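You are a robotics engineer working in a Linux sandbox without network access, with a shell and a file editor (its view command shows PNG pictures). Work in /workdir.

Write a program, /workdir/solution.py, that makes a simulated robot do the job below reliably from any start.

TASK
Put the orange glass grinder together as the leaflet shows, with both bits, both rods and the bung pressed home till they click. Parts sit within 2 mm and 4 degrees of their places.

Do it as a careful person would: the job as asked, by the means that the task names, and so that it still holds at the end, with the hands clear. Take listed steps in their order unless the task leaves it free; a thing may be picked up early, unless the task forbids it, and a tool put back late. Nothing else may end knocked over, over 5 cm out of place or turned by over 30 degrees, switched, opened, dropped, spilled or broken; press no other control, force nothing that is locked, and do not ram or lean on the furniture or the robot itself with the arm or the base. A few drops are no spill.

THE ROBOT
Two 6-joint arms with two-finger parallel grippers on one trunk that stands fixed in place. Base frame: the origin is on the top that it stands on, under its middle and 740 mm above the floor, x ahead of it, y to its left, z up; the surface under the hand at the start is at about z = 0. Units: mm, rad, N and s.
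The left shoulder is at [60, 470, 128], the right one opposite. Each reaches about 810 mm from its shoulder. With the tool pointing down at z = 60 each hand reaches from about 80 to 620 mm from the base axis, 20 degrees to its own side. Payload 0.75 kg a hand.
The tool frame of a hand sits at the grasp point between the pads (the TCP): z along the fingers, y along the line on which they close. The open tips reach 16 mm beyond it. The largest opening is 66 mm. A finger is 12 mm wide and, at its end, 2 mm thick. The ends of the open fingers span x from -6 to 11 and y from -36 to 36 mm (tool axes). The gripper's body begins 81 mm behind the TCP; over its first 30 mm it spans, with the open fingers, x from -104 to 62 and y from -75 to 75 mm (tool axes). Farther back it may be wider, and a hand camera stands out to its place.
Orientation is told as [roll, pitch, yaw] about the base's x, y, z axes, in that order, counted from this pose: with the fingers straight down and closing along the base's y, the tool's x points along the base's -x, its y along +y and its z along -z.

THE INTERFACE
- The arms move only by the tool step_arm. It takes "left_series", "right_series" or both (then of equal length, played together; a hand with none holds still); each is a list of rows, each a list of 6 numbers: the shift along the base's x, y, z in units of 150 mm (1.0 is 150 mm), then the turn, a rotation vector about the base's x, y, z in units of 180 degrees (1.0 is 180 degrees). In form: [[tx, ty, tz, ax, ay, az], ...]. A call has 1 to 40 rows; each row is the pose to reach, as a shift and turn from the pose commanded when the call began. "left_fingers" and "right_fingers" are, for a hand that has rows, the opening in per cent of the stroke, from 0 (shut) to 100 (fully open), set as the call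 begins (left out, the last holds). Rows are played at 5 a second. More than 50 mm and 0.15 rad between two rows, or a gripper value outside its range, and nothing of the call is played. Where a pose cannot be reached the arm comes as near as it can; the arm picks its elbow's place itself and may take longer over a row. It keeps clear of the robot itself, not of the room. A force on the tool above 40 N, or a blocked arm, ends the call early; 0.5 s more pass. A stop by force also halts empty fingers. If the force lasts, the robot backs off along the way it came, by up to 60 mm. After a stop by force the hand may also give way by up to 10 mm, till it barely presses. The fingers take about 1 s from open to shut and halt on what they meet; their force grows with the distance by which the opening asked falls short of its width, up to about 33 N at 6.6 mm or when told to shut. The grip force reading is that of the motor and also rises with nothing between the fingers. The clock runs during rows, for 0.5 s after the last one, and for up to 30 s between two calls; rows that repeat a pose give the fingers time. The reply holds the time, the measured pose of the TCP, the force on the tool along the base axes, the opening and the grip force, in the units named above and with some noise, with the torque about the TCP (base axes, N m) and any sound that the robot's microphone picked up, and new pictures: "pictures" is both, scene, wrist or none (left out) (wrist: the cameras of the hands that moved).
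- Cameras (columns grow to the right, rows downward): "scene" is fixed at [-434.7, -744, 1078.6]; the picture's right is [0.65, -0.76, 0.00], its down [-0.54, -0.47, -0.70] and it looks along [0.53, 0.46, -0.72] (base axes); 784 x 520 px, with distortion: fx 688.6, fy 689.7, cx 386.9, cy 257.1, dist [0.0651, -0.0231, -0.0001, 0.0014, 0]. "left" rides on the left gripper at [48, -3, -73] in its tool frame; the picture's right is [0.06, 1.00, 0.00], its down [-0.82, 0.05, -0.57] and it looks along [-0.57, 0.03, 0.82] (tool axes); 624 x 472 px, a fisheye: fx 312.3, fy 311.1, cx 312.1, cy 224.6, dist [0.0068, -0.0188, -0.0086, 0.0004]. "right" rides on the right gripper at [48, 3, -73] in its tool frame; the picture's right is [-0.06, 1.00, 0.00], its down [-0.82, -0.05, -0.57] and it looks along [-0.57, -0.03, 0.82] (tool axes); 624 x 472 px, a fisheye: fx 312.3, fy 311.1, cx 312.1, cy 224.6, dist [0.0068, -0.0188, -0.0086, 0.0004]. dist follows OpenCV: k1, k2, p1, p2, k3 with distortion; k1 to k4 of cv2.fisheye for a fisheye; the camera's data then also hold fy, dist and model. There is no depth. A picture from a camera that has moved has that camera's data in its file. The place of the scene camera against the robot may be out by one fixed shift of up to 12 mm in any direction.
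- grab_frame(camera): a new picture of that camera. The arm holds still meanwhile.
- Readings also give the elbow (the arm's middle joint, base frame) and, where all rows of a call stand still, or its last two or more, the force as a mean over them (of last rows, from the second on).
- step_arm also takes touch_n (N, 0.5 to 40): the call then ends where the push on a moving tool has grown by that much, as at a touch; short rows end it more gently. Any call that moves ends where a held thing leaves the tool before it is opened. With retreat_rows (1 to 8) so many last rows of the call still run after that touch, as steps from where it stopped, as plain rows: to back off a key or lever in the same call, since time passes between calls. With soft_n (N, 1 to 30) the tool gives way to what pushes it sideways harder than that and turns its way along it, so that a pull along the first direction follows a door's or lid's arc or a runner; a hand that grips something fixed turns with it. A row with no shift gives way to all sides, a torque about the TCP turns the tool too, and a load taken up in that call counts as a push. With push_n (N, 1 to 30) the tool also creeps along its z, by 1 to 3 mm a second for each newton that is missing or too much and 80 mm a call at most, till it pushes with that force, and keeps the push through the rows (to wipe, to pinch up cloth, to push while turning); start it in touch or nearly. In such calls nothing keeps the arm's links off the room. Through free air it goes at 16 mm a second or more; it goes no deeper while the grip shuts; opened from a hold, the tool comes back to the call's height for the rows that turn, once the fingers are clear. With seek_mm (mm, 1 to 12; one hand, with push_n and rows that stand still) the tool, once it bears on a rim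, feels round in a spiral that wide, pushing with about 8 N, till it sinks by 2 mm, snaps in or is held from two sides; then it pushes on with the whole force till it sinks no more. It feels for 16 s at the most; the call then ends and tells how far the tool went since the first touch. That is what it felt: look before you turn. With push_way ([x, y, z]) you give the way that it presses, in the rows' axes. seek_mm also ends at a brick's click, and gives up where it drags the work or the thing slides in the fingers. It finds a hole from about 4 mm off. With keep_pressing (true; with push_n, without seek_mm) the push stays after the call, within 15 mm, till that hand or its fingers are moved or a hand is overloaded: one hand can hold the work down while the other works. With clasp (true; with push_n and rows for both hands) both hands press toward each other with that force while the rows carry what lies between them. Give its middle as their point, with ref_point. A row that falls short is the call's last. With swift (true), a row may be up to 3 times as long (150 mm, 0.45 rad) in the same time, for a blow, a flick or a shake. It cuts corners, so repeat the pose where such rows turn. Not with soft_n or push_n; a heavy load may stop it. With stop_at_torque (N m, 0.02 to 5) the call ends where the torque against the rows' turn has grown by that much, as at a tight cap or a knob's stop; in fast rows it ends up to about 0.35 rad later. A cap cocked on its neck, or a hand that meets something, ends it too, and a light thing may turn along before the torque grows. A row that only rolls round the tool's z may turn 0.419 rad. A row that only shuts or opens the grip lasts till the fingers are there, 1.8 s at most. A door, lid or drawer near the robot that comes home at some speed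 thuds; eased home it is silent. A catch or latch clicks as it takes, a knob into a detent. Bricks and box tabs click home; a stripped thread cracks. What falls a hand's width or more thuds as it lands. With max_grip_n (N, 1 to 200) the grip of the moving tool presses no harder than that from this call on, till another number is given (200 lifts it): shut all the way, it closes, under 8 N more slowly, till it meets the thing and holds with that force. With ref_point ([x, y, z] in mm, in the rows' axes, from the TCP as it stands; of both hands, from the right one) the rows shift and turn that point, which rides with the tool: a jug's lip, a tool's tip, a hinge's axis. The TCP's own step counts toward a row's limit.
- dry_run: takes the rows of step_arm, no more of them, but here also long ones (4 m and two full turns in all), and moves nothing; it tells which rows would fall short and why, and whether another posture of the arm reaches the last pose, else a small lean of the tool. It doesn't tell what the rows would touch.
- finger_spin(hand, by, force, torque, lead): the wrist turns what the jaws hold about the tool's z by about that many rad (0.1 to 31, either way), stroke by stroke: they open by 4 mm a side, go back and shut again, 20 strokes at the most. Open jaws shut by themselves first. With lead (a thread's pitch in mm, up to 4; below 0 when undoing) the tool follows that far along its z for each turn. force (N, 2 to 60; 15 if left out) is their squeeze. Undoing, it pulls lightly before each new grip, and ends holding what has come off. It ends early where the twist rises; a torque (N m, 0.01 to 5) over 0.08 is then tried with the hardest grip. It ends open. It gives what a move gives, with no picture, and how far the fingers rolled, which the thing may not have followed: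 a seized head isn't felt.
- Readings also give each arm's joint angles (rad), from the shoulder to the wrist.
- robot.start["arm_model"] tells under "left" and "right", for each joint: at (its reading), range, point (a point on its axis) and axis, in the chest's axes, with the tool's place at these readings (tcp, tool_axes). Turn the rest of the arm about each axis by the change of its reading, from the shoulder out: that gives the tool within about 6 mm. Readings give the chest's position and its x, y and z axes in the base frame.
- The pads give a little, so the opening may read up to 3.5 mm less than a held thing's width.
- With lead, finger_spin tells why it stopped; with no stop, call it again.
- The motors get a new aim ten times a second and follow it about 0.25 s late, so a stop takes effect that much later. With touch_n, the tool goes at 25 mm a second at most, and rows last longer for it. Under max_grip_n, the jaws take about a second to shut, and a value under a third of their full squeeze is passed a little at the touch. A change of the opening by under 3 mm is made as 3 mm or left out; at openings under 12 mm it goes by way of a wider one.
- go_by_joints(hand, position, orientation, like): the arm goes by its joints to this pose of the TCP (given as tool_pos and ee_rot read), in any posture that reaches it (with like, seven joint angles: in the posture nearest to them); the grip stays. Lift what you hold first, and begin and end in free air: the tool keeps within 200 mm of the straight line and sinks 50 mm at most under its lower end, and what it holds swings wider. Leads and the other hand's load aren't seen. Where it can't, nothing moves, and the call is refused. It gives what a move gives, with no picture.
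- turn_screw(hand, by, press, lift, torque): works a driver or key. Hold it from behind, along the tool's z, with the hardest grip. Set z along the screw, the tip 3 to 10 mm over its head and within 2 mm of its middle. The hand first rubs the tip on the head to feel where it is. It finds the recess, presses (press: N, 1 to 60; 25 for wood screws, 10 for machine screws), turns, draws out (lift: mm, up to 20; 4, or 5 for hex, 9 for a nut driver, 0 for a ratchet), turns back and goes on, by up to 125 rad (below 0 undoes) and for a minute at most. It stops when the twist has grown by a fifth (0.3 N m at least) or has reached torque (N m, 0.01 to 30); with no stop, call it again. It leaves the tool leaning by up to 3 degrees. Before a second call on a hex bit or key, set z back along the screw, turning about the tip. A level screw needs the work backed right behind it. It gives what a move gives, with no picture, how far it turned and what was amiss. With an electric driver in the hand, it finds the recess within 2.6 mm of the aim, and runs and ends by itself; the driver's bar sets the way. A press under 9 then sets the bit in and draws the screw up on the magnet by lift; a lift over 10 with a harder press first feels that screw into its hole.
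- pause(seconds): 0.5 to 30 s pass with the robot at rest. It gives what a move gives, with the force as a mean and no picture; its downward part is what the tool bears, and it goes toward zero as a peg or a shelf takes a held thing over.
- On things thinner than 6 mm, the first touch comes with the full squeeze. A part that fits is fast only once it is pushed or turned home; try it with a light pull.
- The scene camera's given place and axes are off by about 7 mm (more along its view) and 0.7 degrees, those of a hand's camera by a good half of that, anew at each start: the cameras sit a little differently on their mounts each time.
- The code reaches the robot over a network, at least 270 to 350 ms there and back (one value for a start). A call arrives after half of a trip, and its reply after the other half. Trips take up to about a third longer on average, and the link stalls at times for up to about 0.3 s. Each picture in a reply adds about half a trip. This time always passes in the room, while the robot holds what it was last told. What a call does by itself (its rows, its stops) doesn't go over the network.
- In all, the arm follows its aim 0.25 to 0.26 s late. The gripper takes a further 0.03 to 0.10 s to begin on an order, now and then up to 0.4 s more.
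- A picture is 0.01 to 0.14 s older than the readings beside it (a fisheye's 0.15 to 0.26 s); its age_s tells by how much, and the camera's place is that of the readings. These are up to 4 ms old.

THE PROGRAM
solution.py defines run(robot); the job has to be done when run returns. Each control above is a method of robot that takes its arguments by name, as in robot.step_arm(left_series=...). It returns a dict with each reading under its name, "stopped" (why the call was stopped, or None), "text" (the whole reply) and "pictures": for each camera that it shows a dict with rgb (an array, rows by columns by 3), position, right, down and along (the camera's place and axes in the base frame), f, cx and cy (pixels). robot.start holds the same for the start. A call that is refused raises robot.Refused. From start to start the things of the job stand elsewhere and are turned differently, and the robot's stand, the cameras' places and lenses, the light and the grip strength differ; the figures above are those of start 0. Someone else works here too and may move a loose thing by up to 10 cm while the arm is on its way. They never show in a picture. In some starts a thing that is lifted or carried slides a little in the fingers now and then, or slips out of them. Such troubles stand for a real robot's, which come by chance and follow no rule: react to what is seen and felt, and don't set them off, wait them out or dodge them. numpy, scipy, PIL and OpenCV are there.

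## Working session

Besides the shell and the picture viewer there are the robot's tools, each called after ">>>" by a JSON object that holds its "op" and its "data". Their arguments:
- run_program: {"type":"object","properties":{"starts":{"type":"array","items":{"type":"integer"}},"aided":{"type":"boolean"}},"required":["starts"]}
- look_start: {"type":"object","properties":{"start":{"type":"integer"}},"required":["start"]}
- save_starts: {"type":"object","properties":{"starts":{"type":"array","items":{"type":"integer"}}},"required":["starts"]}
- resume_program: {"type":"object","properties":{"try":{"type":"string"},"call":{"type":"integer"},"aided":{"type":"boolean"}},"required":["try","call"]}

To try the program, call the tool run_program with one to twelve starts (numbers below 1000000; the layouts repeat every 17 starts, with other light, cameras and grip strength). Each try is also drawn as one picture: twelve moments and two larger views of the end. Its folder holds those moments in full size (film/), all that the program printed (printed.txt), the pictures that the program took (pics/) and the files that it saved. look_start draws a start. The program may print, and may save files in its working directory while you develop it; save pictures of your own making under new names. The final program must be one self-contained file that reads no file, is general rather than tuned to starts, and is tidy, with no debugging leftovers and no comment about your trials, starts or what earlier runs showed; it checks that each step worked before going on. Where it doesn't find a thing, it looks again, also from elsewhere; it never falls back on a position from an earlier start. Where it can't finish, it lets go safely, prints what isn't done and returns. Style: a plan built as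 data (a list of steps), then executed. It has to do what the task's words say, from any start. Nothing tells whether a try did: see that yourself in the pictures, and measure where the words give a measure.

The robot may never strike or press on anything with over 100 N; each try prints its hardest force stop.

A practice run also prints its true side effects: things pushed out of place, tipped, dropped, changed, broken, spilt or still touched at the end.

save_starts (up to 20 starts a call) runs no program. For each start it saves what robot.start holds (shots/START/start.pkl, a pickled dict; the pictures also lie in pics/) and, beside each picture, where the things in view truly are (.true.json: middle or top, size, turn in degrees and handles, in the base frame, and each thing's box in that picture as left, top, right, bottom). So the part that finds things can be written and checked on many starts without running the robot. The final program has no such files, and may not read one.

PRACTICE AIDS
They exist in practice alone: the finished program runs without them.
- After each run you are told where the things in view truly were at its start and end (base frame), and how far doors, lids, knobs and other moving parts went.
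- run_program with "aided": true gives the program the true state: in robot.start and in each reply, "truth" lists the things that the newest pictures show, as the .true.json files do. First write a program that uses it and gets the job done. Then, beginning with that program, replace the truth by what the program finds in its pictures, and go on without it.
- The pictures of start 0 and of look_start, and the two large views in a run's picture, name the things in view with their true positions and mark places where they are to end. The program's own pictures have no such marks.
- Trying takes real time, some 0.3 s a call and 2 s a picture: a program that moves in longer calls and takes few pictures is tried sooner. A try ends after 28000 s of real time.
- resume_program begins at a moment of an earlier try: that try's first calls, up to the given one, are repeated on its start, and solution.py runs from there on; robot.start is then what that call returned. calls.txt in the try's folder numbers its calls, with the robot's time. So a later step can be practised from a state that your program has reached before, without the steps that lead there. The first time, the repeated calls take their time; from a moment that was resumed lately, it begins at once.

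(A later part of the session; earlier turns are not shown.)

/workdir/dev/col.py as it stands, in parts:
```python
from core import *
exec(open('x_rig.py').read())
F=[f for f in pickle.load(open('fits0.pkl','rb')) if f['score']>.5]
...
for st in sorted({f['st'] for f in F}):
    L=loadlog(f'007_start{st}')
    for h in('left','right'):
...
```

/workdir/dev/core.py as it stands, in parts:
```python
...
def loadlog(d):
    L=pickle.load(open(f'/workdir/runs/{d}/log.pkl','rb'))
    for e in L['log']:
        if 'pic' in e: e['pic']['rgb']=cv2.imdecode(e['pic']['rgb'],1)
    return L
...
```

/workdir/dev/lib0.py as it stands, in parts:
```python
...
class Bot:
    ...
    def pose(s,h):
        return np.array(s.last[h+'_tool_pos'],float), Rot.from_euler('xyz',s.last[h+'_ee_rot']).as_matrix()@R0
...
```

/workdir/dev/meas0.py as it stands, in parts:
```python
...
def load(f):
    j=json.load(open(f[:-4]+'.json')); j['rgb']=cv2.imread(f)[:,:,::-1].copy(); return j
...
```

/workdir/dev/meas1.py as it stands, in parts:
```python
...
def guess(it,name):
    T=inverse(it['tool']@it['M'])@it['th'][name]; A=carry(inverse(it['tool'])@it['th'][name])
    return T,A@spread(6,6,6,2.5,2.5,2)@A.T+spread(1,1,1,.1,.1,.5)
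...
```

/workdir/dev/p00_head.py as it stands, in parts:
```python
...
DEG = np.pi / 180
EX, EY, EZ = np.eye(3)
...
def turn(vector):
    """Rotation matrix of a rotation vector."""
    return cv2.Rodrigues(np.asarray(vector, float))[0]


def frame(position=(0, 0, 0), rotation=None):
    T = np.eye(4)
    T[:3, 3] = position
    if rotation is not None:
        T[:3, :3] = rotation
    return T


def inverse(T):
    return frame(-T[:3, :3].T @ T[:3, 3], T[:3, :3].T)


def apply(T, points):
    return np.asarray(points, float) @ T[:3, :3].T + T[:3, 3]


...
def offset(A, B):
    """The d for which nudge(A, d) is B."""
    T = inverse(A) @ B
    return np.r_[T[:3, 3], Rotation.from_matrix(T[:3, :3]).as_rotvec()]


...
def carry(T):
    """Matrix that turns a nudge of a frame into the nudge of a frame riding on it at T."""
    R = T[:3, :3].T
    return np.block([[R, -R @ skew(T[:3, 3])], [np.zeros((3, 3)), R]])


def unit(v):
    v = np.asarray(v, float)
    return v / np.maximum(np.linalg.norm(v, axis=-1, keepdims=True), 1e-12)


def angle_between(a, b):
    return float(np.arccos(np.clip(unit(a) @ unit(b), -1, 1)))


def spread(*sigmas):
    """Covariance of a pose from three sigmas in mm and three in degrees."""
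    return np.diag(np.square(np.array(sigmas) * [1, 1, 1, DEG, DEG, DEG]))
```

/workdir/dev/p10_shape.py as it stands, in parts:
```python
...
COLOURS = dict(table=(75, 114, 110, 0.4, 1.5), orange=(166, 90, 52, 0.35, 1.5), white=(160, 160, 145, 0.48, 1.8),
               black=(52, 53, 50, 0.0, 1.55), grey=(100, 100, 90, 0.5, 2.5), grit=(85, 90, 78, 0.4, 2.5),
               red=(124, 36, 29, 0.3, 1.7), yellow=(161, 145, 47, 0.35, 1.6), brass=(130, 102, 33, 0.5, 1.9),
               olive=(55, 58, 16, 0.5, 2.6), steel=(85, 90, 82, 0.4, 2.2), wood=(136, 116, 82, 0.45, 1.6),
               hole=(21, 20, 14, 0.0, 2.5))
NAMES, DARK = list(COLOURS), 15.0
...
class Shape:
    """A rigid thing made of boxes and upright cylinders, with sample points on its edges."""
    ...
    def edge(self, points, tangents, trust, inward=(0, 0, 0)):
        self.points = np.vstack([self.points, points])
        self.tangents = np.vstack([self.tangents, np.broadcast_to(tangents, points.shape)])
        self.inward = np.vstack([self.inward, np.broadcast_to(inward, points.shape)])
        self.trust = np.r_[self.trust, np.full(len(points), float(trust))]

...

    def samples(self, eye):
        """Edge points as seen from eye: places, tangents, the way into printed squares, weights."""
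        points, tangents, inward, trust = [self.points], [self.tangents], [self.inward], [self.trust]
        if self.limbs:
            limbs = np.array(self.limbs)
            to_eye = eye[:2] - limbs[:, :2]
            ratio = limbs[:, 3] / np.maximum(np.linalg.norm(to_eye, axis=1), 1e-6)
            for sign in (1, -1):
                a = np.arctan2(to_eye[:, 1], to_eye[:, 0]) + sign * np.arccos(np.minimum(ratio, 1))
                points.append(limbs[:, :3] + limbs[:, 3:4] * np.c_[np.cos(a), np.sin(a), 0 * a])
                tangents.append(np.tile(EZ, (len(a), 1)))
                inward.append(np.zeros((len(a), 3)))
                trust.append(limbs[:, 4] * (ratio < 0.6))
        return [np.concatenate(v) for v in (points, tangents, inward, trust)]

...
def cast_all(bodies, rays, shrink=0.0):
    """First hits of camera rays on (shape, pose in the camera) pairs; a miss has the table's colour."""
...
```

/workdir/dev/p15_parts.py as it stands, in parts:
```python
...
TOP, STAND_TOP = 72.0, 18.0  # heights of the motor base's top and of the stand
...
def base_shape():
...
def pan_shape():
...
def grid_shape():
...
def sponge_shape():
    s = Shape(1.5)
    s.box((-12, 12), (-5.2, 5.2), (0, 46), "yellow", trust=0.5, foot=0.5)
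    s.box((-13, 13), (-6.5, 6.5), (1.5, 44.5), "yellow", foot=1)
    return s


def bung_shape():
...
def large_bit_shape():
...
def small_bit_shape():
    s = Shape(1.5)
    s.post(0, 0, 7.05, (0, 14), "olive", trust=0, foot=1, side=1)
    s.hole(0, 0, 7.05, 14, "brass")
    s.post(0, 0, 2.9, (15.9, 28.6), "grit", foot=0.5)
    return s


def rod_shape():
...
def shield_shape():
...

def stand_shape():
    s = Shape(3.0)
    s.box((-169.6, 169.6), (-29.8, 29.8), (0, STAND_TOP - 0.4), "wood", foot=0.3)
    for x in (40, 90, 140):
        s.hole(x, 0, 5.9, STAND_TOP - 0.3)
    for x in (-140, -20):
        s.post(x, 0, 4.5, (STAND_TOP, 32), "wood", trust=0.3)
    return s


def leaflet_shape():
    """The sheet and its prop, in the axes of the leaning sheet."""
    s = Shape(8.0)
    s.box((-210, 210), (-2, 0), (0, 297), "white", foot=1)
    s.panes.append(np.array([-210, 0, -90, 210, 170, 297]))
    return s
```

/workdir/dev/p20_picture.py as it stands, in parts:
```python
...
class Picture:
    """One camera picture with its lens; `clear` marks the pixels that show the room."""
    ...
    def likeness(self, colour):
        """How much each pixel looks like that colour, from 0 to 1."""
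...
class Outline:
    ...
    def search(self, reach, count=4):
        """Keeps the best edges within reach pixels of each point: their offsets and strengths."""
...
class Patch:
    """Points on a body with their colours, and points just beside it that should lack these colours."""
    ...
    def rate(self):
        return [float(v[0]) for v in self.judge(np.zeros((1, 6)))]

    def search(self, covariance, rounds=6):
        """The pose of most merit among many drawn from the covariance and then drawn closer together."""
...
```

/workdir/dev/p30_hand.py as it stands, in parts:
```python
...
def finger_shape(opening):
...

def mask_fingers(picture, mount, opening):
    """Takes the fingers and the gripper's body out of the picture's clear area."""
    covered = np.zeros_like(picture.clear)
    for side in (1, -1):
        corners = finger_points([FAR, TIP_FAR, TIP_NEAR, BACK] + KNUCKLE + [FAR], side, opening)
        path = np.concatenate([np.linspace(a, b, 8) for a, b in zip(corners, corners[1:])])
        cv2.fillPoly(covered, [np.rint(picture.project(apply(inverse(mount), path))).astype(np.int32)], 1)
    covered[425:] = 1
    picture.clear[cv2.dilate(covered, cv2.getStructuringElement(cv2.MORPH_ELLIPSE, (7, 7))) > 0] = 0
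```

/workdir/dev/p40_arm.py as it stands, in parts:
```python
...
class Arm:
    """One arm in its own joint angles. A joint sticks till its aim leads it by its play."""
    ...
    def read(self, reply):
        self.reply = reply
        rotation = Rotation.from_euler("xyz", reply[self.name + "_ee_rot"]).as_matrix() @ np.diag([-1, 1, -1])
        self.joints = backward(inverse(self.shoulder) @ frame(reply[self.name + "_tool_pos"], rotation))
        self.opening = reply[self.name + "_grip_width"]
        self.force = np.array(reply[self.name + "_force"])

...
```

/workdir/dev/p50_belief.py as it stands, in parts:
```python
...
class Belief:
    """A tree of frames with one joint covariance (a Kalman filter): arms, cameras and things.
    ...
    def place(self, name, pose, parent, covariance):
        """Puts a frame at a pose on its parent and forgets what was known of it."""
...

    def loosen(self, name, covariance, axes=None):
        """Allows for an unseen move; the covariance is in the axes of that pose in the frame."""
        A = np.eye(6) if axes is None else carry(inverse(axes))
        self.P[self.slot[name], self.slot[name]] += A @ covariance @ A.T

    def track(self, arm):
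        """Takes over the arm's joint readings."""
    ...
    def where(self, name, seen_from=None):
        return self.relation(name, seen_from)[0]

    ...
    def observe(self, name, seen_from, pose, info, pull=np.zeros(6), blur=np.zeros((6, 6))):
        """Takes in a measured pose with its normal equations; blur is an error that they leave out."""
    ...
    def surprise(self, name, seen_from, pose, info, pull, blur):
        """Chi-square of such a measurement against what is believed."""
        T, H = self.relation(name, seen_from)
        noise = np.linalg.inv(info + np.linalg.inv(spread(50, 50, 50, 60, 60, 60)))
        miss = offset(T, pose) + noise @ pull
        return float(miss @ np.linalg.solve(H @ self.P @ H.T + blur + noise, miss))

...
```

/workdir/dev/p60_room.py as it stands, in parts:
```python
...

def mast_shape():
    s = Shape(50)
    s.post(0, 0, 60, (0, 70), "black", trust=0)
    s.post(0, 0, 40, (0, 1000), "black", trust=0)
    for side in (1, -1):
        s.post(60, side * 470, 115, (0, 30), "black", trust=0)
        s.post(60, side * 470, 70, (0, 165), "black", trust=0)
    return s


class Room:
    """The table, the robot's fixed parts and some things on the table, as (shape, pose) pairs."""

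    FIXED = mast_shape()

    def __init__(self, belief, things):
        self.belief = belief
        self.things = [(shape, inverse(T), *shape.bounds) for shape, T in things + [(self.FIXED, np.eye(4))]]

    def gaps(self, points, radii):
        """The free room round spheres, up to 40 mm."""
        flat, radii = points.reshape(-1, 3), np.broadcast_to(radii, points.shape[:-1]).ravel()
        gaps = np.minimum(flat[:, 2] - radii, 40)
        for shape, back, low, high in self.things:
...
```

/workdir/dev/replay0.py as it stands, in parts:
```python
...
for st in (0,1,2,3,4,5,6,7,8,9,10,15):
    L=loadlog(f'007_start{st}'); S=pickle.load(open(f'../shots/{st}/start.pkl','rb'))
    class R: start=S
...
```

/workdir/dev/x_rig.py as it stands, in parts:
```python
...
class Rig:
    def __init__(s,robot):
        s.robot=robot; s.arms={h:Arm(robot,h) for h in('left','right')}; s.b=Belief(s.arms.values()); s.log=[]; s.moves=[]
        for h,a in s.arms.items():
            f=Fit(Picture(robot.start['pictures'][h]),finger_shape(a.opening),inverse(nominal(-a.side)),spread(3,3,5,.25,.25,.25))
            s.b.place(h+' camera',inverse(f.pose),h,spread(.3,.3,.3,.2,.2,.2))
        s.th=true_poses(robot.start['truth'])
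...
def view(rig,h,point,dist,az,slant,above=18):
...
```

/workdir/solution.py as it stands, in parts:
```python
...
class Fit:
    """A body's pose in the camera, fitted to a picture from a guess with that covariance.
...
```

```bash
cd /workdir/dev; export OMP_NUM_THREADS=1; python - <<'E'
s=open('p10_shape.py').read()
s=s.replace('''    def samples(self, eye):''','''    def take_in(self, other, shift):
        """Adds another shape, shifted."""
        x, y, z = shift
        self.boxes += [b + [x, y, z, x, y, z, 0] for b in other.boxes]
        self.posts += [p + [x, y, 0, z, z, 0] for p in other.posts]
        self.limbs += [np.add(limb, [x, y, z, 0, 0]) for limb in other.limbs]
        self.edge(other.points + shift, other.tangents, other.trust, other.inward)

    def samples(self, eye):''').replace("np.full(len(points), float(trust))","np.broadcast_to(trust, len(points))")
open('p10_shape.py','w').write(s)
s=open('p15_parts.py').read()
s=s.replace('''def stand_shape():
    s = Shape(3.0)''','''def stand_shape(*load):
    s = Shape(3.0)
    for shape, shift in load:
        s.take_in(shape, shift)''')
s+='''

def resting(shape, axis, angle):
    """The pose in which the shape lies on a level top when tipped by that many degrees."""
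    R = turn(axis * angle * DEG)
    return frame((0, 0, -min(shape.points @ R[2])), R)


class Kind:
    """What is known of a thing: its shape, its telling colours, how often it repeats round its
    axis (0 if round), and the ways in which it can lie besides standing upright."""

    def __init__(self, shape, colours, repeats, tipped=(), upright=np.eye(4)):
        self.shape, self.colours, self.repeats = shape, colours, repeats
        self.rests = [upright] + [resting(shape, axis, angle) for axis, angle in tipped]
        self.middle, self.size = np.mean(shape.bounds, 0), np.ptp(shape.bounds, axis=0)


ROD = Kind(rod_shape(), ["steel", "black"], 0, [(EX, 93.5)])
KINDS = {
    "base": Kind(base_shape(), ["orange"], 1),
    "stand": Kind(stand_shape(), ["wood"], 1),
    "leaflet": Kind(leaflet_shape(), ["white"], 1, upright=frame(rotation=turn(-27 * DEG * EX))),
    "pan": Kind(pan_shape(), ["black"], 1),
    "grid": Kind(grid_shape(), ["white"], 1),
    "shield": Kind(shield_shape(), ["black"], 2, [(EX, 94)]),
    "sponge": Kind(sponge_shape(), ["yellow"], 2, [(EX, 90), (EY, 90)]),
    "large bit": Kind(large_bit_shape(), ["brass", "olive"], 0, [(EX, 90), (EX, 180)]),
    "small bit": Kind(small_bit_shape(), ["brass", "olive"], 0, [(EX, 90)]),
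    "bung": Kind(bung_shape(), ["red"], 0, [(EX, 46), (EX, 90), (EX, 180)]),
    "first rod": ROD,
    "second rod": ROD,
}
ON_STAND = {"first rod": (90, 0, 4), "second rod": (40, 0, 4), "shield": (-80, 0, STAND_TOP)}
LOADED_STAND = stand_shape(*[(KINDS[name].shape, shift) for name, shift in ON_STAND.items()])
'''
open('p15_parts.py','w').write(s)
s=open('p30_hand.py').read()
s=s.replace('''def mask_fingers''','''def camera_mount(pictures, side, opening):
    """Where the camera truly sits on the tool, from where its pictures show the fingers."""
    axes = [[0.06 * side, -0.8167, -0.574], [0.9982, 0.049 * side, 0.0344 * side], [0, -0.575, 0.8181]]
    drawn = frame((47.6, -3 * side, -73.1), Rotation.from_matrix(axes).as_matrix())
    fits = [Fit(picture, finger_shape(opening), inverse(drawn), spread(3, 3, 5, 0.25, 0.25, 0.25), seed=seed)
            for picture in pictures for seed in range(3)]
    return inverse(max(fits, key=lambda fit: fit.score).pose)


def mask_fingers''')
open('p30_hand.py','w').write(s)
E
cat > p55_view.py <<'E'


# ------------------------------------------------------------------ finding things in a picture

STILL = spread(0.1, 0.1, 0.15, 0.05, 0.05, 0.05)


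class Sight:
    """How a thing expected at some pose, with that covariance, shows in a picture."""

    def __init__(self, view, shape, T, covariance, others):
        picture, self.fit, self.score, self.support = view.picture, None, 0.0, 0.0
        patch = Patch(picture, shape, T, others)
        self.distance = np.linalg.norm(apply(T, np.mean(shape.bounds, 0)))
        reach = np.ptp(shape.bounds, axis=0).max() / 2
        vague = np.sqrt(np.trace(covariance[:3, :3]) + reach ** 2 * np.trace(covariance[3:, 3:])) / self.distance > 0.016
        if vague and len(patch.points) > 30:
            patch = Patch(picture, shape, patch.search(covariance), others)
            patch = Patch(picture, shape, patch.search(covariance / 16, 4), others)
        _, self.agreement, self.share = patch.rate()
        if self.share > 0.1 and (self.agreement > 0.25 or not vague):
            self.fit = Fit(picture, shape, patch.pose, covariance, others, view.up, 3.0 if vague else None)
            self.score, self.support = self.fit.score, self.fit.support
            _, self.agreement, self.share = Patch(picture, shape, self.fit.pose, others).rate()
        self.worth = self.score * self.agreement
        self.good = self.support > 6 and self.score > 0.38 and self.agreement > 0.4 and self.worth > 0.24


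class View:
    """A picture of a hand's camera, held against the belief."""

    def __init__(self, belief, hand, picture):
        self.belief, self.hand, self.picture, self.camera = belief, hand, picture, hand + " camera"
        self.up = belief.where(self.camera)[2, :3]

    def bodies(self, but=()):
        """The known things, as the camera should see them."""
        things = [(KINDS[name].shape, self.belief.where(name, self.camera)) for name in self.belief.things() if name not in but]
        return things + [(FIXED, inverse(self.belief.where(self.camera)))]

    def shows(self, name):
        """The share of the thing that should be in view."""
        return Patch(self.picture, KINDS[name].shape, self.belief.where(name, self.camera), self.bodies([name])).rate()[2]

    def sight(self, name, slack=0):
        T, covariance = self.belief.where(name, self.camera), self.belief.doubt(name, self.camera)
        return Sight(self, KINDS[name].shape, T, covariance + self.blur(name) + slack, self.bodies([name]))

    def blur(self, name):
        """What a fit is off by, beyond its own noise."""
        kind = KINDS[name]
        far = np.linalg.norm(apply(self.belief.where(name, self.camera), kind.middle)) / 100
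        mm, degrees = 0.05 + 0.08 * far, 0.05 + 5 * far / kind.size.max()
        return spread(mm, mm, mm, degrees, degrees, degrees)

    def learn(self, name, sight, limit=60):
        """Takes a sight into the belief, unless it is poor or at odds with it."""
        if not sight.good:
            return False
        measured = (name, self.camera, sight.fit.pose, sight.fit.info, sight.fit.pull, self.blur(name))
        sight.surprise = self.belief.surprise(*measured)
        if sight.surprise < limit:
            self.belief.observe(*measured)
        return sight.surprise < limit

    def blobs(self, kind, but):
        """Rays to spots of the thing's colours that nothing known accounts for, with the height of what lies under them."""
        picture, eye = self.picture, self.belief.where(self.camera)
        mask = (np.max([picture.likeness(c) for c in kind.colours], 0) > 0.5) & (picture.clear > 0)
        v, u = (2 * i for i in np.nonzero(mask[::2, ::2]))
        rays = picture.rays(np.c_[u, v])
        down = rays @ eye[:3, :3].T
        ground = eye[:3, 3] - down * (eye[2, 3] / np.minimum(down[:, 2:], -1e-3))
        depth, _, colour = cast_all(self.bodies(but), rays, -3.0)
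        alike = [NAMES.index(c) for c in kind.colours + ["white"] * (kind.size.max() > 100)]
        keep = (np.abs(ground[:, :2] - (300, 0)) < (480, 700)).all(1) & ~np.isin(colour, alike)
        if "leaflet" in self.belief.things() and "leaflet" not in but:
            keep &= np.isinf(cast_all([(KINDS["leaflet"].shape, self.belief.where("leaflet", self.camera))], rays, -6.0)[0])
        mask = np.zeros((mask.shape[0] // 2 + 1, mask.shape[1] // 2 + 1), np.uint8)
        mask[v[keep] // 2, u[keep] // 2] = 1
        count, labels = cv2.connectedComponents(cv2.dilate(mask, np.ones((3, 3), np.uint8)))
        label, table, found = labels[v // 2, u // 2] * keep, picture.likeness("table")[::2, ::2] > 0.4, []
        for i in np.flatnonzero(np.bincount(label, minlength=count)[1:] > 2) + 1:
            ray, under = unit(rays[label == i].mean(0)), np.median(depth[label == i])
            slope = -(eye[2, :3] @ ray)
            height = max(0, eye[2, 3] - slope * under)
            area = np.sum(label == i) * (2 * (eye[2, 3] - height) / slope / picture.focal[0]) ** 2
            blob = (labels == i).astype(np.uint8)[:table.shape[0], :table.shape[1]]
            ring = (cv2.dilate(blob, np.ones((5, 5), np.uint8)) > blob) & (picture.clear[::2, ::2] > 0)
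            ratio = area / np.prod(np.sort(kind.size)[1:])
            if slope > 0.35 and 0.03 < ratio < 4 and (height > 0 or table[ring].sum() > 0.3 * ring.sum()):
                found.append((abs(np.log(ratio / 0.7)), ray, height))
        return [blob[1:] for blob in sorted(found, key=lambda blob: blob[0])[:4]]

    def guesses(self, kind, ray, height, tipped):
        """Poses in which the thing would lie with its middle on that ray."""
        eye = self.belief.where(self.camera)
        for rest in kind.rests if tipped else kind.rests[:1]:
            same = kind.repeats if abs(rest[2, 2]) > 0.99 else 1
            for yaw in np.arange(0, 360 / same, 22.5) if same else [0]:
                T = frame((0, 0, height), turn(EZ * yaw * DEG)) @ rest
                middle, way = apply(T, kind.middle), eye[:3, :3] @ ray
                yield frame(eye[:3, 3] + way * (middle[2] - eye[2, 3]) / way[2] - middle) @ T

    def attempt(self, shape, guess, covariance, but):
        self.belief.place("guess", guess, None, covariance)
        T, doubt = self.belief.where("guess", self.camera), self.belief.doubt("guess", self.camera)
        sight = Sight(self, shape, T, doubt + STILL, self.bodies(but))
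        sight.guess, sight.covariance = guess, covariance
        return sight

    def examine(self, name, ray, height, tipped, but):
        """The best sight of the thing on that ray."""
        kind, back, others = KINDS[name], inverse(self.belief.where(self.camera)), self.bodies(but)
        shape = LOADED_STAND if name == "stand" and "shield" not in self.belief.things() else kind.shape
        guesses = list(self.guesses(kind, ray, height, tipped))
        guesses.sort(key=lambda T: -Patch(self.picture, shape, back @ T, others).rate()[0])
        mm, sights = 3 + 0.13 * kind.size.max(), []
        for T in guesses[:2 if kind.size.max() > 100 else 4]:
            sights.append(self.attempt(shape, T, lying(T, mm, 14, height > 0), but))
        best = max(sights, key=lambda sight: sight.worth)
        if best.fit and kind.repeats == 1:
            found = level(inverse(back) @ best.fit.pose, best.guess)
            for quarter in range(1, 4) if kind.size[0] / kind.size[1] < 1.2 else [2]:
                T = found @ frame(rotation=turn(EZ * quarter * np.pi / 2))
                sights.append(self.attempt(shape, T, lying(T, 0.3 * mm, 3, height > 0), but))
        return max(sights, key=lambda sight: sight.worth)

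    def find_leaflet(self):
        """The leaflet stands where orange pictures show on white."""
        picture, eye = self.picture, self.belief.where(self.camera)
        paper = cv2.blur(picture.likeness("white") * picture.clear, (41, 41)) > 0.4
        v, u = np.nonzero((picture.likeness("orange") > 0.4) & paper & (picture.clear > 0))
        if len(u) < 60:
            return None
        way = eye[:3, :3] @ unit(picture.rays(np.c_[u, v]).mean(0))
        sights = []
        for aside, height in itertools.product((-110, 0, 110), (60, 170)):
            T = frame(rotation=turn(-EZ * np.pi / 2)) @ KINDS["leaflet"].rests[0]
            spot = apply(T, (aside, 0, height))
            T = frame(eye[:3, 3] + way * (spot[2] - eye[2, 3]) / min(way[2], -0.1) - spot) @ T
            sights.append(self.attempt(KINDS["leaflet"].shape, T, lying(T, 40, 10), ["leaflet"]))
        return max(sights, key=lambda sight: sight.worth * min(sight.share, 0.5))

    def find(self, names, tipped=True):
        """Looks all over the picture for these things, and tells which were found."""
        found = []
        for name in names:
            rivals = [n for n in names if n not in found and {"yellow", "brass"} & set(KINDS[n].colours) and KINDS[n] is not KINDS[name]]
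            but, sights = [n for n in names if n not in found], []
            if name == "leaflet":
                sights = [self.find_leaflet()]
            for ray, height in self.blobs(KINDS[name], but) if name != "leaflet" else []:
                sight = self.examine(name, ray, height, tipped, but)
                if sight.good and {"yellow", "brass"} & set(KINDS[name].colours):
                    if any(self.examine(rival, ray, height, tipped, but).worth > sight.worth for rival in rivals):
                        continue
                sights.append(sight)
            sights = [s for s in sights if s and s.good and s.worth > 0.3 and s.share > (0.25 if name == "leaflet" else 0.6)]
            if sights:
                best = max(sights, key=lambda sight: sight.worth)
                T = level(self.belief.where(self.camera) @ best.fit.pose, best.guess)
                self.belief.place(name, T, None, best.covariance + lying(T, 60, 30) - lying(T, 0, 0))
                self.learn(name, best, np.inf)
                found.append(name)
                self.last = best
        return found


def lying(T, mm, degrees, askew=False):
    """Covariance of a thing at T that may be shifted and turned on a level top."""
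    A = carry(frame(rotation=T[:3, :3]))
    return A @ (spread(mm, mm, 3, 6, 6, degrees) if askew else spread(mm, mm, 0.2, 0.15, 0.15, degrees)) @ A.T


def level(T, like):
    """The pose nearest to T that rests as `like` does."""
    R = T[:3, :3] @ like[:3, :3].T
    return frame((*T[:2, 3], like[2, 3]), turn(EZ * np.arctan2(R[1, 0] - R[0, 1], R[0, 0] + R[1, 1])) @ like[:3, :3])
E
python - <<'E'
s=open('p60_room.py').read()
a=s.index('def mast_shape'); b=s.index('class Room')
m=s[a:b]; s=s[:a]+s[b:]; s=s.replace("    FIXED = mast_shape()\n\n","").replace("self.FIXED","FIXED")
open('p60_room.py','w').write(s)
s=open('p15_parts.py').read()
s=s.replace('def resting(',m.replace("def mast_shape():\n",'def fixed_shape():\n    """The robot\'s mast and the feet of its arms."""\n')+'def resting(')+"FIXED = fixed_shape()\n"
open('p15_parts.py','w').write(s)
s=open('p50_belief.py').read()
s=s.replace('''    def loosen(''','''    def things(self):
        return [name for name in KINDS if name in self.pose]

    def loosen(''')
open('p50_belief.py','w').write(s)
E
cat > replay1.py <<'E'
from core import *
import sys,time
exec(open('x_rig.py').read())
ALI={'large bit':'large','small bit':'small','first rod':'rod2','second rod':'rod1'}
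for st in map(int,sys.argv[1:]):
    L=loadlog(f'007_start{st}'); S=pickle.load(open(f'../shots/{st}/start.pkl','rb'))
    class R: start=S
    arms={h:Arm(R,h) for h in('left','right')}; b=Belief(arms.values()); gain={}
    for h,a in arms.items():
        b.place(h+' camera',camera_mount([Picture(S['pictures'][h])],a.side,66.1),h,spread(.3,.3,.3,.2,.2,.2))
        c=np.concatenate([e['pic']['rgb'].reshape(-1,3)[::7] for e in L['log'] if e['h']==h and e['tag']=='survey']).astype(float); gain[h]=np.array(COLOURS['table'][:3])/np.median(c[(c[:,1]>1.2*c[:,0]+3)&(c[:,2]>1.15*c[:,0])],0)
    t0=time.time(); print('start',st)
    for i in (2,1,3,7,6,8,4,9,0,5):
        e=L['log'][i]; h=e['h']; arms[h].joints=e['q']; b.track(arms[h]); p=Picture(e['pic'],gain[h]); mask_fingers(p,b.pose[h+' camera'],e['opening'])
        v=View(b,h,p); o=[]; t1=time.time()
        for n in b.things():
            if n in('base','stand','pan','grid') and v.shows(n)>.4 and np.linalg.norm(b.where(n,v.camera)[:3,3])<600:
                s=v.sight(n); ok=v.learn(n,s)
                if not ok: o.append(f'[{n} {s.score:.2f} {s.agreement:.2f} {s.share:.2f} {getattr(s,"surprise",-1):.0f}]')
        for n in KINDS:
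            if n not in b.things() and n not in ON_STAND:
                if v.find([n]+[m for m in('sponge','large bit','small bit') if m not in b.things() and m!=n and n in('sponge','large bit','small bit')][:0]):
                    s=v.last; o.append(f'{n} {s.score:.2f} {s.agreement:.2f} {s.share:.2f};')
                    if n=='stand':
                        for m,sh in ON_STAND.items(): b.place(m,frame(sh),'stand',spread(.4,.4,.3,.5,.5,.3))
        if o: print('  ',i,f'{time.time()-t1:.1f}s',*o)
    o=[]
    for n in KINDS:
        if n in ON_STAND: continue
        if n not in b.things(): o.append(n+' MISSING'); continue
        if ALI.get(n,n) not in L['th']: continue
        d=offset(L['th'][ALI.get(n,n)],b.where(n)); ang=np.degrees(np.linalg.norm(d[3:]) if KINDS[n].repeats else angle_between(b.where(n)[:3,2],EZ))
        o.append(f'{n} {np.linalg.norm(d[:3]):.0f}/{ang:.0f}')
    print('  ',f'{time.time()-t0:.0f}s',*o,sep=' | ')
E
python replay1.py 0 1 3 > /tmp/g1 & python replay1.py 2 8 15 >/tmp/g2; wait; cat /tmp/g1 /tmp/g2
```

```text
Traceback (most recent call last):
  File "/workdir/dev/replay1.py", line 10, in <module>
    b.place(h+' camera',camera_mount([Picture(S['pictures'][h])],a.side,66.1),h,spread(.3,.3,.3,.2,.2,.2))
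                        ~~~~~~~~~~~~^^^^^^^^^^^^^^^^^^^^^^^^^^^^^^^^^^^^^^^^^
  File "/workdir/dev/p30_hand.py", line 27, in camera_mount
    fits = [Fit(picture, finger_shape(opening), inverse(drawn), spread(3, 3, 5, 0.25, 0.25, 0.25), seed=seed)
            ~~~^^^^^^^^^^^^^^^^^^^^^^^^^^^^^^^^^^^^^^^^^^^^^^^^^^^^^^^^^^^^^^^^^^^^^^^^^^^^^^^^^^^^^^^^^^^^^^
  File "/workdir/dev/p20_picture.py", line 157, in __init__
    self.outline = o = Outline(picture, shape, self.pose, list(others), up)
                       ~~~~~~~^^^^^^^^^^^^^^^^^^^^^^^^^^^^^^^^^^^^^^^^^^^^^
  File "/workdir/dev/p20_picture.py", line 81, in __init__
    depth = cast_all(bodies, unit(P[index]), 0.2)[0]
            ~~~~~~~~^^^^^^^^^^^^^^^^^^^^^^^^^^^^^
  File "/workdir/dev/p10_shape.py", line 144, in cast_all
    low, high = shape.bounds
                ^^^^^^^^^^^^
  File "/workdir/dev/p10_shape.py", line 100, in bounds
    return np.min(corners, 0), np.max(corners, 0)
           ~~~~~~^^^^^^^^^^^^
ValueError: zero-size array to reduction operation minimum which has no identity
Traceback (most recent call last):
  File "/workdir/dev/replay1.py", line 10, in <module>
    b.place(h+' camera',camera_mount([Picture(S['pictures'][h])],a.side,66.1),h,spread(.3,.3,.3,.2,.2,.2))
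                        ~~~~~~~~~~~~^^^^^^^^^^^^^^^^^^^^^^^^^^^^^^^^^^^^^^^^^
  File "/workdir/dev/p30_hand.py", line 27, in camera_mount
    fits = [Fit(picture, finger_shape(opening), inverse(drawn), spread(3, 3, 5, 0.25, 0.25, 0.25), seed=seed)
            ~~~^^^^^^^^^^^^^^^^^^^^^^^^^^^^^^^^^^^^^^^^^^^^^^^^^^^^^^^^^^^^^^^^^^^^^^^^^^^^^^^^^^^^^^^^^^^^^^
  File "/workdir/dev/p20_picture.py", line 157, in __init__
    self.outline = o = Outline(picture, shape, self.pose, list(others), up)
                       ~~~~~~~^^^^^^^^^^^^^^^^^^^^^^^^^^^^^^^^^^^^^^^^^^^^^
  File "/workdir/dev/p20_picture.py", line 81, in __init__
    depth = cast_all(bodies, unit(P[index]), 0.2)[0]
            ~~~~~~~~^^^^^^^^^^^^^^^^^^^^^^^^^^^^^
  File "/workdir/dev/p10_shape.py", line 144, in cast_all
    low, high = shape.bounds
                ^^^^^^^^^^^^
  File "/workdir/dev/p10_shape.py", line 100, in bounds
    return np.min(corners, 0), np.max(corners, 0)
           ~~~~~~^^^^^^^^^^^^
ValueError: zero-size array to reduction operation minimum which has no identity
```

```bash
cd /workdir/dev; export OMP_NUM_THREADS=1; python - <<'E'
s=open('p10_shape.py').read()
s=s.replace("        return np.min(corners, 0), np.max(corners, 0)","        return np.min(corners or self.points, 0), np.max(corners or self.points, 0)")
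open('p10_shape.py','w').write(s)
E
python replay1.py 0 1 3 > /tmp/g1 2>&1 & python replay1.py 2 8 15 >/tmp/g2 2>&1; wait; cat /tmp/g1; tail -n 32 /tmp/g2
```

```text
start 0
Traceback (most recent call last):
  File "/workdir/dev/replay1.py", line 22, in <module>
    if v.find([n]+[m for m in('sponge','large bit','small bit') if m not in b.things() and m!=n and n in('sponge','large bit','small bit')][:0]):
       ~~~~~~^^^^^^^^^^^^^^^^^^^^^^^^^^^^^^^^^^^^^^^^^^^^^^^^^^^^^^^^^^^^^^^^^^^^^^^^^^^^^^^^^^^^^^^^^^^^^^^^^^^^^^^^^^^^^^^^^^^^^^^^^^^^^^^^^^^
  File "/workdir/dev/p55_view.py", line 153, in find
    for ray, height in self.blobs(KINDS[name], but) if name != "leaflet" else []:
                       ~~~~~~~~~~^^^^^^^^^^^^^^^^^^
  File "/workdir/dev/p55_view.py", line 75, in blobs
    alike = [NAMES.index(c) for c in kind.colours + ["white"] * (kind.size.max() > 100)]
                                                    ~~~~~~~~~~^~~~~~~~~~~~~~~~~~~~~~~~~
TypeError: can't multiply sequence by non-int of type 'numpy.bool'
start 2
Traceback (most recent call last):
  File "/workdir/dev/replay1.py", line 22, in <module>
    if v.find([n]+[m for m in('sponge','large bit','small bit') if m not in b.things() and m!=n and n in('sponge','large bit','small bit')][:0]):
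       ~~~~~~^^^^^^^^^^^^^^^^^^^^^^^^^^^^^^^^^^^^^^^^^^^^^^^^^^^^^^^^^^^^^^^^^^^^^^^^^^^^^^^^^^^^^^^^^^^^^^^^^^^^^^^^^^^^^^^^^^^^^^^^^^^^^^^^^^^
  File "/workdir/dev/p55_view.py", line 153, in find
    for ray, height in self.blobs(KINDS[name], but) if name != "leaflet" else []:
                       ~~~~~~~~~~^^^^^^^^^^^^^^^^^^
  File "/workdir/dev/p55_view.py", line 75, in blobs
    alike = [NAMES.index(c) for c in kind.colours + ["white"] * (kind.size.max() > 100)]
                                                    ~~~~~~~~~~^~~~~~~~~~~~~~~~~~~~~~~~~
TypeError: can't multiply sequence by non-int of type 'numpy.bool'
```

```bash
cd /workdir/dev; export OMP_NUM_THREADS=1; python - <<'E'
s=open('p15_parts.py').read()
s=s.replace('["yellow"], 2','YELLOWS, 2').replace('["brass", "olive"]','YELLOWS').replace('ROD = Kind(','YELLOWS = ["yellow", "brass", "olive"]\nROD = Kind(')
open('p15_parts.py','w').write(s)
s=open('p55_view.py').read()
s=s.replace(' + ["white"] * (kind.size.max() > 100)','')
a=s.index('    def find(self'); b=s.index('def lying(')
s=s[:a]+'''    def find(self, name, tipped=True):
        """Looks all over the picture for the thing, and tells whether it was found."""
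        kind, but = KINDS[name], [name] + [n for n in ON_STAND if self.belief.parent.get(n) == name]
        sights = [self.find_leaflet()] if name == "leaflet" else []
        for ray, height in [] if sights else self.blobs(kind, but):
            sight = self.examine(name, ray, height, tipped, but)
            rivals = [n for n in KINDS if n != name and KINDS[n].colours is kind.colours is YELLOWS]
            if sight.good and all(self.examine(n, ray, height, tipped, but).worth < sight.worth for n in rivals):
                sights.append(sight)
        sights = [s for s in sights if s and s.good and s.worth > 0.3 and s.share > (0.25 if name == "leaflet" else 0.6)]
        if not sights:
            return False
        self.last = best = max(sights, key=lambda sight: sight.worth)
        T = level(self.belief.where(self.camera) @ best.fit.pose, best.guess)
        self.belief.place(name, T, None, best.covariance + lying(T, 60, 30) - lying(T, 0, 0))
        return self.learn(name, best, np.inf)


'''+s[b:]
open('p55_view.py','w').write(s)
s=open('replay1.py').read()
import re
s=re.sub(r"if v.find\(.*\):\n","if v.find(n):\n",s)
open('replay1.py','w').write(s)
E
python replay1.py 0 1 3 > /tmp/g1 2>&1 & python replay1.py 2 8 15 >/tmp/g2 2>&1; wait; cat /tmp/g1; tail -n 32 /tmp/g2
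```

```text
start 0
   2 6.3s stand 0.74 0.78 0.96; pan 0.75 0.83 0.81;
   1 4.4s grid 0.52 0.64 1.00;
   7 3.7s sponge 0.56 0.63 0.99; bung 0.72 0.74 0.99;
   8 1.2s base 0.71 0.84 0.91; leaflet 0.54 0.79 0.38;
   | 20s | base 5/1 | stand 4/1 | leaflet 10/0 | pan 4/1 | grid 5/0 | sponge 5/2 | large bit MISSING | small bit MISSING | bung 7/46
start 1
   2 4.9s stand 0.72 0.78 0.99; pan 0.68 0.84 1.00; bung 0.68 0.53 0.99;
   1 3.6s grid 0.74 0.82 0.82;
   3 1.6s base 0.67 0.74 0.69;
   7 2.6s leaflet 0.46 0.68 0.58;
   6 1.7s sponge 0.66 0.72 1.00;
   | 16s | base 2/0 | stand 6/1 | leaflet 9/1 | pan 6/1 | grid 1/1 | sponge 1/179 | large bit MISSING | small bit MISSING | bung 17/90
start 3
   2 6.2s stand 0.75 0.82 0.93; pan 0.68 0.85 0.94; sponge 0.48 0.64 1.00; bung 0.58 0.53 0.99;
   1 3.1s base 0.68 0.80 0.71; grid 0.65 0.82 0.75;
   7 1.9s leaflet 0.40 0.78 0.67;
   | 14s | base 1/0 | stand 1/0 | leaflet 6/0 | pan 1/0 | grid 1/0 | sponge 42/119 | large bit MISSING | small bit MISSING | bung 22/180
start 2
   2 6.8s stand 0.72 0.78 0.98; pan 0.62 0.87 0.98; bung 0.69 0.71 0.99;
   1 3.6s grid 0.60 0.84 1.00;
   3 2.5s base 0.65 0.89 0.80; leaflet 0.42 0.82 0.68;
   7 1.7s sponge 0.75 0.75 0.62;
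   | 17s | base 3/0 | stand 1/0 | leaflet 8/0 | pan 2/0 | grid 4/0 | sponge 3/179 | large bit MISSING | small bit MISSING | bung 12/46
start 8
   2 4.1s base 0.67 0.78 0.65; stand 0.70 0.80 0.92; pan 0.63 0.85 1.00;
   1 3.4s grid 0.61 0.87 1.00;
   3 2.0s leaflet 0.50 0.73 0.47; sponge 0.74 0.50 1.00; bung 0.63 0.72 0.99;
   | 12s | base 5/1 | stand 3/0 | leaflet 11/1 | pan 3/0 | grid 5/0 | sponge 7/180 | large bit MISSING | small bit MISSING | bung 14/46
start 15
   2 5.7s stand 0.74 0.82 0.91; pan 0.61 0.88 0.99; bung 0.65 0.73 0.99;
   3 4.0s base 0.55 0.80 0.82; leaflet 0.46 0.78 0.60; grid 0.74 0.86 0.61;
   7 1.8s sponge 0.59 0.59 0.99;
   | 19s | base 2/0 | stand 2/0 | leaflet 4/0 | pan 2/0 | grid 2/0 | sponge 2/2 | large bit MISSING | small bit MISSING | bung 12/46
```

```bash
cd /workdir/dev; export OMP_NUM_THREADS=1; cat > replay2.py <<'E'
from core import *
import sys,time
exec(open('x_rig.py').read())
ALI={'large bit':'large','small bit':'small','first rod':'rod2','second rod':'rod1'}
ims=[]
for st in map(int,sys.argv[1:]):
    L=loadlog(f'007_start{st}'); S=pickle.load(open(f'../shots/{st}/start.pkl','rb'))
    class R: start=S
    arms={h:Arm(R,h) for h in('left','right')}; b=Belief(arms.values()); gain={}
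    for h,a in arms.items():
        b.place(h+' camera',camera_mount([Picture(S['pictures'][h])],a.side,66.1),h,spread(.3,.3,.3,.2,.2,.2))
        c=np.concatenate([e['pic']['rgb'].reshape(-1,3)[::7] for e in L['log'] if e['h']==h and e['tag']=='survey']).astype(float); gain[h]=np.array(COLOURS['table'][:3])/np.median(c[(c[:,1]>1.2*c[:,0]+3)&(c[:,2]>1.15*c[:,0])],0)
    print('start',st)
    for i in [2,1,3,7,6,8]+[i for i,e in enumerate(L['log']) if e['tag'] in('large','small','bung','sponge')]:
        e=L['log'][i]; h=e['h']; arms[h].joints=e['q']; b.track(arms[h]); p=Picture(e['pic'],gain[h]); mask_fingers(p,b.pose[h+' camera'],e['opening'])
        v=View(b,h,p); o=[]; t1=time.time()
        for n in ('base','stand','leaflet','pan','grid'):
            if n not in b.things(): v.find(n)
            elif v.shows(n)>.4 and n!='leaflet': v.learn(n,v.sight(n))
        if e['tag'] in('survey',) and i not in(6,7): continue
        for grp in (['sponge','large bit','small bit'],['bung']):
          for ray,ht in v.blobs(KINDS[grp[0]] if len(grp)==1 else KINDS['large bit'],[]):
            eye=b.where(v.camera); w=eye[:3,:3]@ray; P=eye[:3,3]+w*(15-eye[2,3])/w[2]
            near=min((np.linalg.norm(T[:2,3]-P[:2]),n) for n,T in L['th'].items())
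            if e['tag']!='survey' and near[1]!=e['tag']: continue
            ss=[v.examine(n,ray,ht,True,[]) for n in grp]
            print('  ',i,near[1],int(near[0]),'d',int(ss[0].distance),'h',int(ht),*[f'{n[:3]} {s.score:.2f} {s.agreement:.2f} s{s.support:.0f} t{np.degrees(angle_between(s.guess[:3,2],EZ)):.0f} |' for n,s in zip(grp,ss)])
E
python replay2.py 0 1 > /tmp/g1 2>&1 & python replay2.py 3 15 >/tmp/g2 2>&1; wait; cat /tmp/g1 /tmp/g2
```

```text
start 0
   7 sponge 9 d 410 h 0 spo 0.55 0.63 s20 t0 | lar 0.00 0.24 s0 t0 | sma 0.21 0.25 s4 t0 |
   7 large 8 d 382 h 0 spo 0.00 0.00 s0 t0 | lar 0.66 0.42 s23 t0 | sma 0.33 0.09 s7 t0 |
   7 small 4 d 397 h 0 spo 0.00 0.10 s0 t0 | lar 0.00 0.21 s0 t90 | sma 0.59 0.25 s11 t0 |
   7 bung 4 d 453 h 0 bun 0.71 0.73 s12 t46 |
   6 small 5 d 426 h 0 spo 0.00 0.10 s0 t0 | lar 0.33 0.22 s9 t90 | sma 0.56 0.21 s10 t90 |
   6 bung 2 d 503 h 0 bun 0.72 0.68 s9 t90 |
   17 sponge 13 d 146 h 0 spo 0.75 0.88 s76 t0 | lar 0.18 0.26 s11 t90 | sma 0.25 0.44 s11 t90 |
   18 sponge 14 d 150 h 0 spo 0.71 0.88 s74 t0 | lar 0.22 0.21 s14 t90 | sma 0.23 0.32 s11 t90 |
   19 bung 3 d 127 h 0 bun 0.55 0.59 s33 t46 |
   20 bung 3 d 129 h 0 bun 0.61 0.72 s34 t46 |
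   21 large 5 d 155 h 0 spo 0.00 0.00 s0 t90 | lar 0.23 0.25 s15 t90 | sma 0.31 0.09 s14 t90 |
   22 large 6 d 118 h 0 spo 0.00 0.00 s0 t0 | lar 0.61 0.43 s62 t0 | sma 0.00 0.16 s0 t90 |
   23 small 7 d 103 h 0 spo 0.00 0.09 s0 t0 | lar 0.16 0.26 s14 t90 | sma 0.60 0.53 s41 t0 |
   24 small 4 d 114 h 0 spo 0.00 0.00 s0 t0 | lar 0.00 0.24 s0 t90 | sma 0.55 0.52 s34 t0 |
start 1
   7 large 5 d 390 h 0 spo 0.00 0.17 s0 t0 | lar 0.70 0.26 s23 t0 | sma 0.35 0.19 s7 t0 |
   7 sponge 7 d 425 h 0 spo 0.29 0.67 s8 t0 | lar 0.17 0.17 s5 t180 | sma 0.16 0.22 s3 t90 |
   7 small 5 d 449 h 0 spo 0.00 0.09 s0 t0 | lar 0.25 0.22 s6 t90 | sma 0.55 0.24 s9 t90 |
   7 bung 2 d 558 h 0 bun 0.63 0.58 s5 t46 |
   6 large 3 d 451 h 0 spo 0.00 0.00 s0 t90 | lar 0.67 0.34 s21 t0 | sma 0.00 0.00 s0 t90 |
   6 sponge 6 d 452 h 0 spo 0.66 0.72 s19 t0 | lar 0.00 0.14 s0 t90 | sma 0.20 0.12 s4 t90 |
   6 small 10 d 501 h 0 spo 0.00 0.08 s0 t0 | lar 0.36 0.20 s8 t90 | sma 0.00 0.24 s0 t90 |
   18 sponge 9 d 144 h 0 spo 0.57 0.88 s58 t0 | lar 0.00 0.19 s0 t90 | sma 0.13 0.37 s7 t90 |
   19 bung 9 d 113 h 75 bun 0.00 0.13 s0 t90 |
   20 bung 3 d 156 h 0 bun 0.85 0.60 s56 t0 |
   21 large 5 d 125 h 0 spo 0.00 0.21 s0 t0 | lar 0.69 0.66 s69 t0 | sma 0.00 0.21 s0 t0 |
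   22 large 3 d 115 h 0 spo 0.00 0.00 s0 t0 | lar 0.60 0.68 s62 t0 | sma 0.00 0.19 s0 t90 |
   23 small 9 d 122 h 0 spo 0.00 0.11 s0 t90 | lar 0.19 0.26 s16 t90 | sma 0.47 0.38 s26 t90 |
   24 small 0 d 115 h 0 spo 0.00 0.00 s0 t0 | lar 0.00 0.21 s0 t90 | sma 0.48 0.57 s30 t0 |
start 3
   7 large 3 d 379 h 0 spo 0.00 0.00 s0 t0 | lar 0.52 0.32 s18 t0 | sma 0.26 0.18 s5 t0 |
   7 sponge 2 d 414 h 0 spo 0.76 0.70 s23 t0 | lar 0.22 0.22 s7 t0 | sma 0.32 0.25 s6 t90 |
   7 small 10 d 421 h 0 spo 0.00 0.07 s0 t0 | lar 0.26 0.23 s7 t90 | sma 0.54 0.26 s9 t90 |
   7 bung 3 d 735 h 0 bun 0.72 0.41 s8 t90 |
   6 sponge 2 d 378 h 0 spo 0.64 0.65 s19 t0 | lar 0.25 0.27 s9 t0 | sma 0.24 0.21 s5 t0 |
   6 small 6 d 402 h 0 spo 0.00 0.00 s0 t0 | lar 0.29 0.22 s8 t90 | sma 0.00 0.14 s0 t90 |
   12 bung 10 d 153 h 0 bun 0.42 0.85 s23 t46 |
   13 bung 2 d 157 h 0 bun 0.44 0.69 s20 t46 |
   19 sponge 10 d 144 h 0 spo 0.79 0.83 s92 t0 | lar 0.31 0.22 s20 t90 | sma 0.22 0.37 s10 t90 |
   20 sponge 5 d 140 h 0 spo 0.76 0.86 s72 t0 | lar 0.17 0.27 s15 t0 | sma 0.25 0.26 s13 t90 |
   21 large 3 d 132 h 0 spo 0.00 0.00 s0 t90 | lar 0.14 0.28 s13 t90 | sma 0.24 0.14 s13 t90 |
   22 large 2 d 207 h 0 spo 0.00 0.21 s0 t0 | lar 0.67 0.51 s41 t0 | sma 0.00 0.20 s0 t90 |
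   23 small 14 d 122 h 0 spo 0.00 0.15 s0 t90 | lar 0.21 0.32 s17 t90 | sma 0.45 0.44 s23 t90 |
   24 small 3 d 111 h 0 spo 0.00 0.08 s0 t0 | lar 0.14 0.20 s13 t90 | sma 0.57 0.54 s37 t0 |
start 15
   7 sponge 1 d 377 h 0 spo 0.59 0.60 s22 t0 | lar 0.26 0.24 s9 t0 | sma 0.30 0.17 s6 t0 |
   7 large 0 d 487 h 0 spo 0.00 0.23 s0 t0 | lar 0.75 0.33 s20 t0 | sma 0.00 0.22 s0 t90 |
   7 small 7 d 396 h 0 spo 0.00 0.11 s0 t0 | lar 0.00 0.23 s0 t90 | sma 0.00 0.15 s0 t90 |
   7 bung 6 d 653 h 0 bun 0.67 0.63 s8 t90 |
   6 sponge 2 d 410 h 0 spo 0.68 0.81 s23 t0 | lar 0.24 0.26 s7 t180 | sma 0.18 0.29 s4 t90 |
   6 large 0 d 549 h 0 spo 0.00 0.21 s0 t90 | lar 0.74 0.39 s18 t0 | sma 0.00 0.25 s0 t90 |
   6 small 12 d 441 h 0 spo 0.00 0.10 s0 t0 | lar 0.31 0.23 s8 t90 | sma 0.62 0.27 s10 t90 |
   12 bung 6 d 174 h 0 bun 0.74 0.85 s35 t46 |
   13 bung 5 d 147 h 0 bun 0.45 0.84 s22 t46 |
   21 sponge 5 d 143 h 0 spo 0.82 0.87 s60 t0 | lar 0.16 0.29 s13 t0 | sma 0.13 0.34 s6 t90 |
   22 large 4 d 131 h 0 spo 0.00 0.00 s0 t90 | lar 0.19 0.31 s15 t90 | sma 0.00 0.23 s0 t90 |
   23 large 1 d 117 h 0 spo 0.00 0.13 s0 t0 | lar 0.62 0.35 s66 t0 | sma 0.00 0.20 s0 t90 |
   24 small 9 d 130 h 0 spo 0.00 0.00 s0 t90 | lar 0.00 0.19 s0 t0 | sma 0.63 0.60 s39 t0 |
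   25 small 7 d 111 h 0 spo 0.00 0.00 s0 t0 | lar 0.14 0.22 s13 t90 | sma 0.57 0.50 s37 t0 |
```

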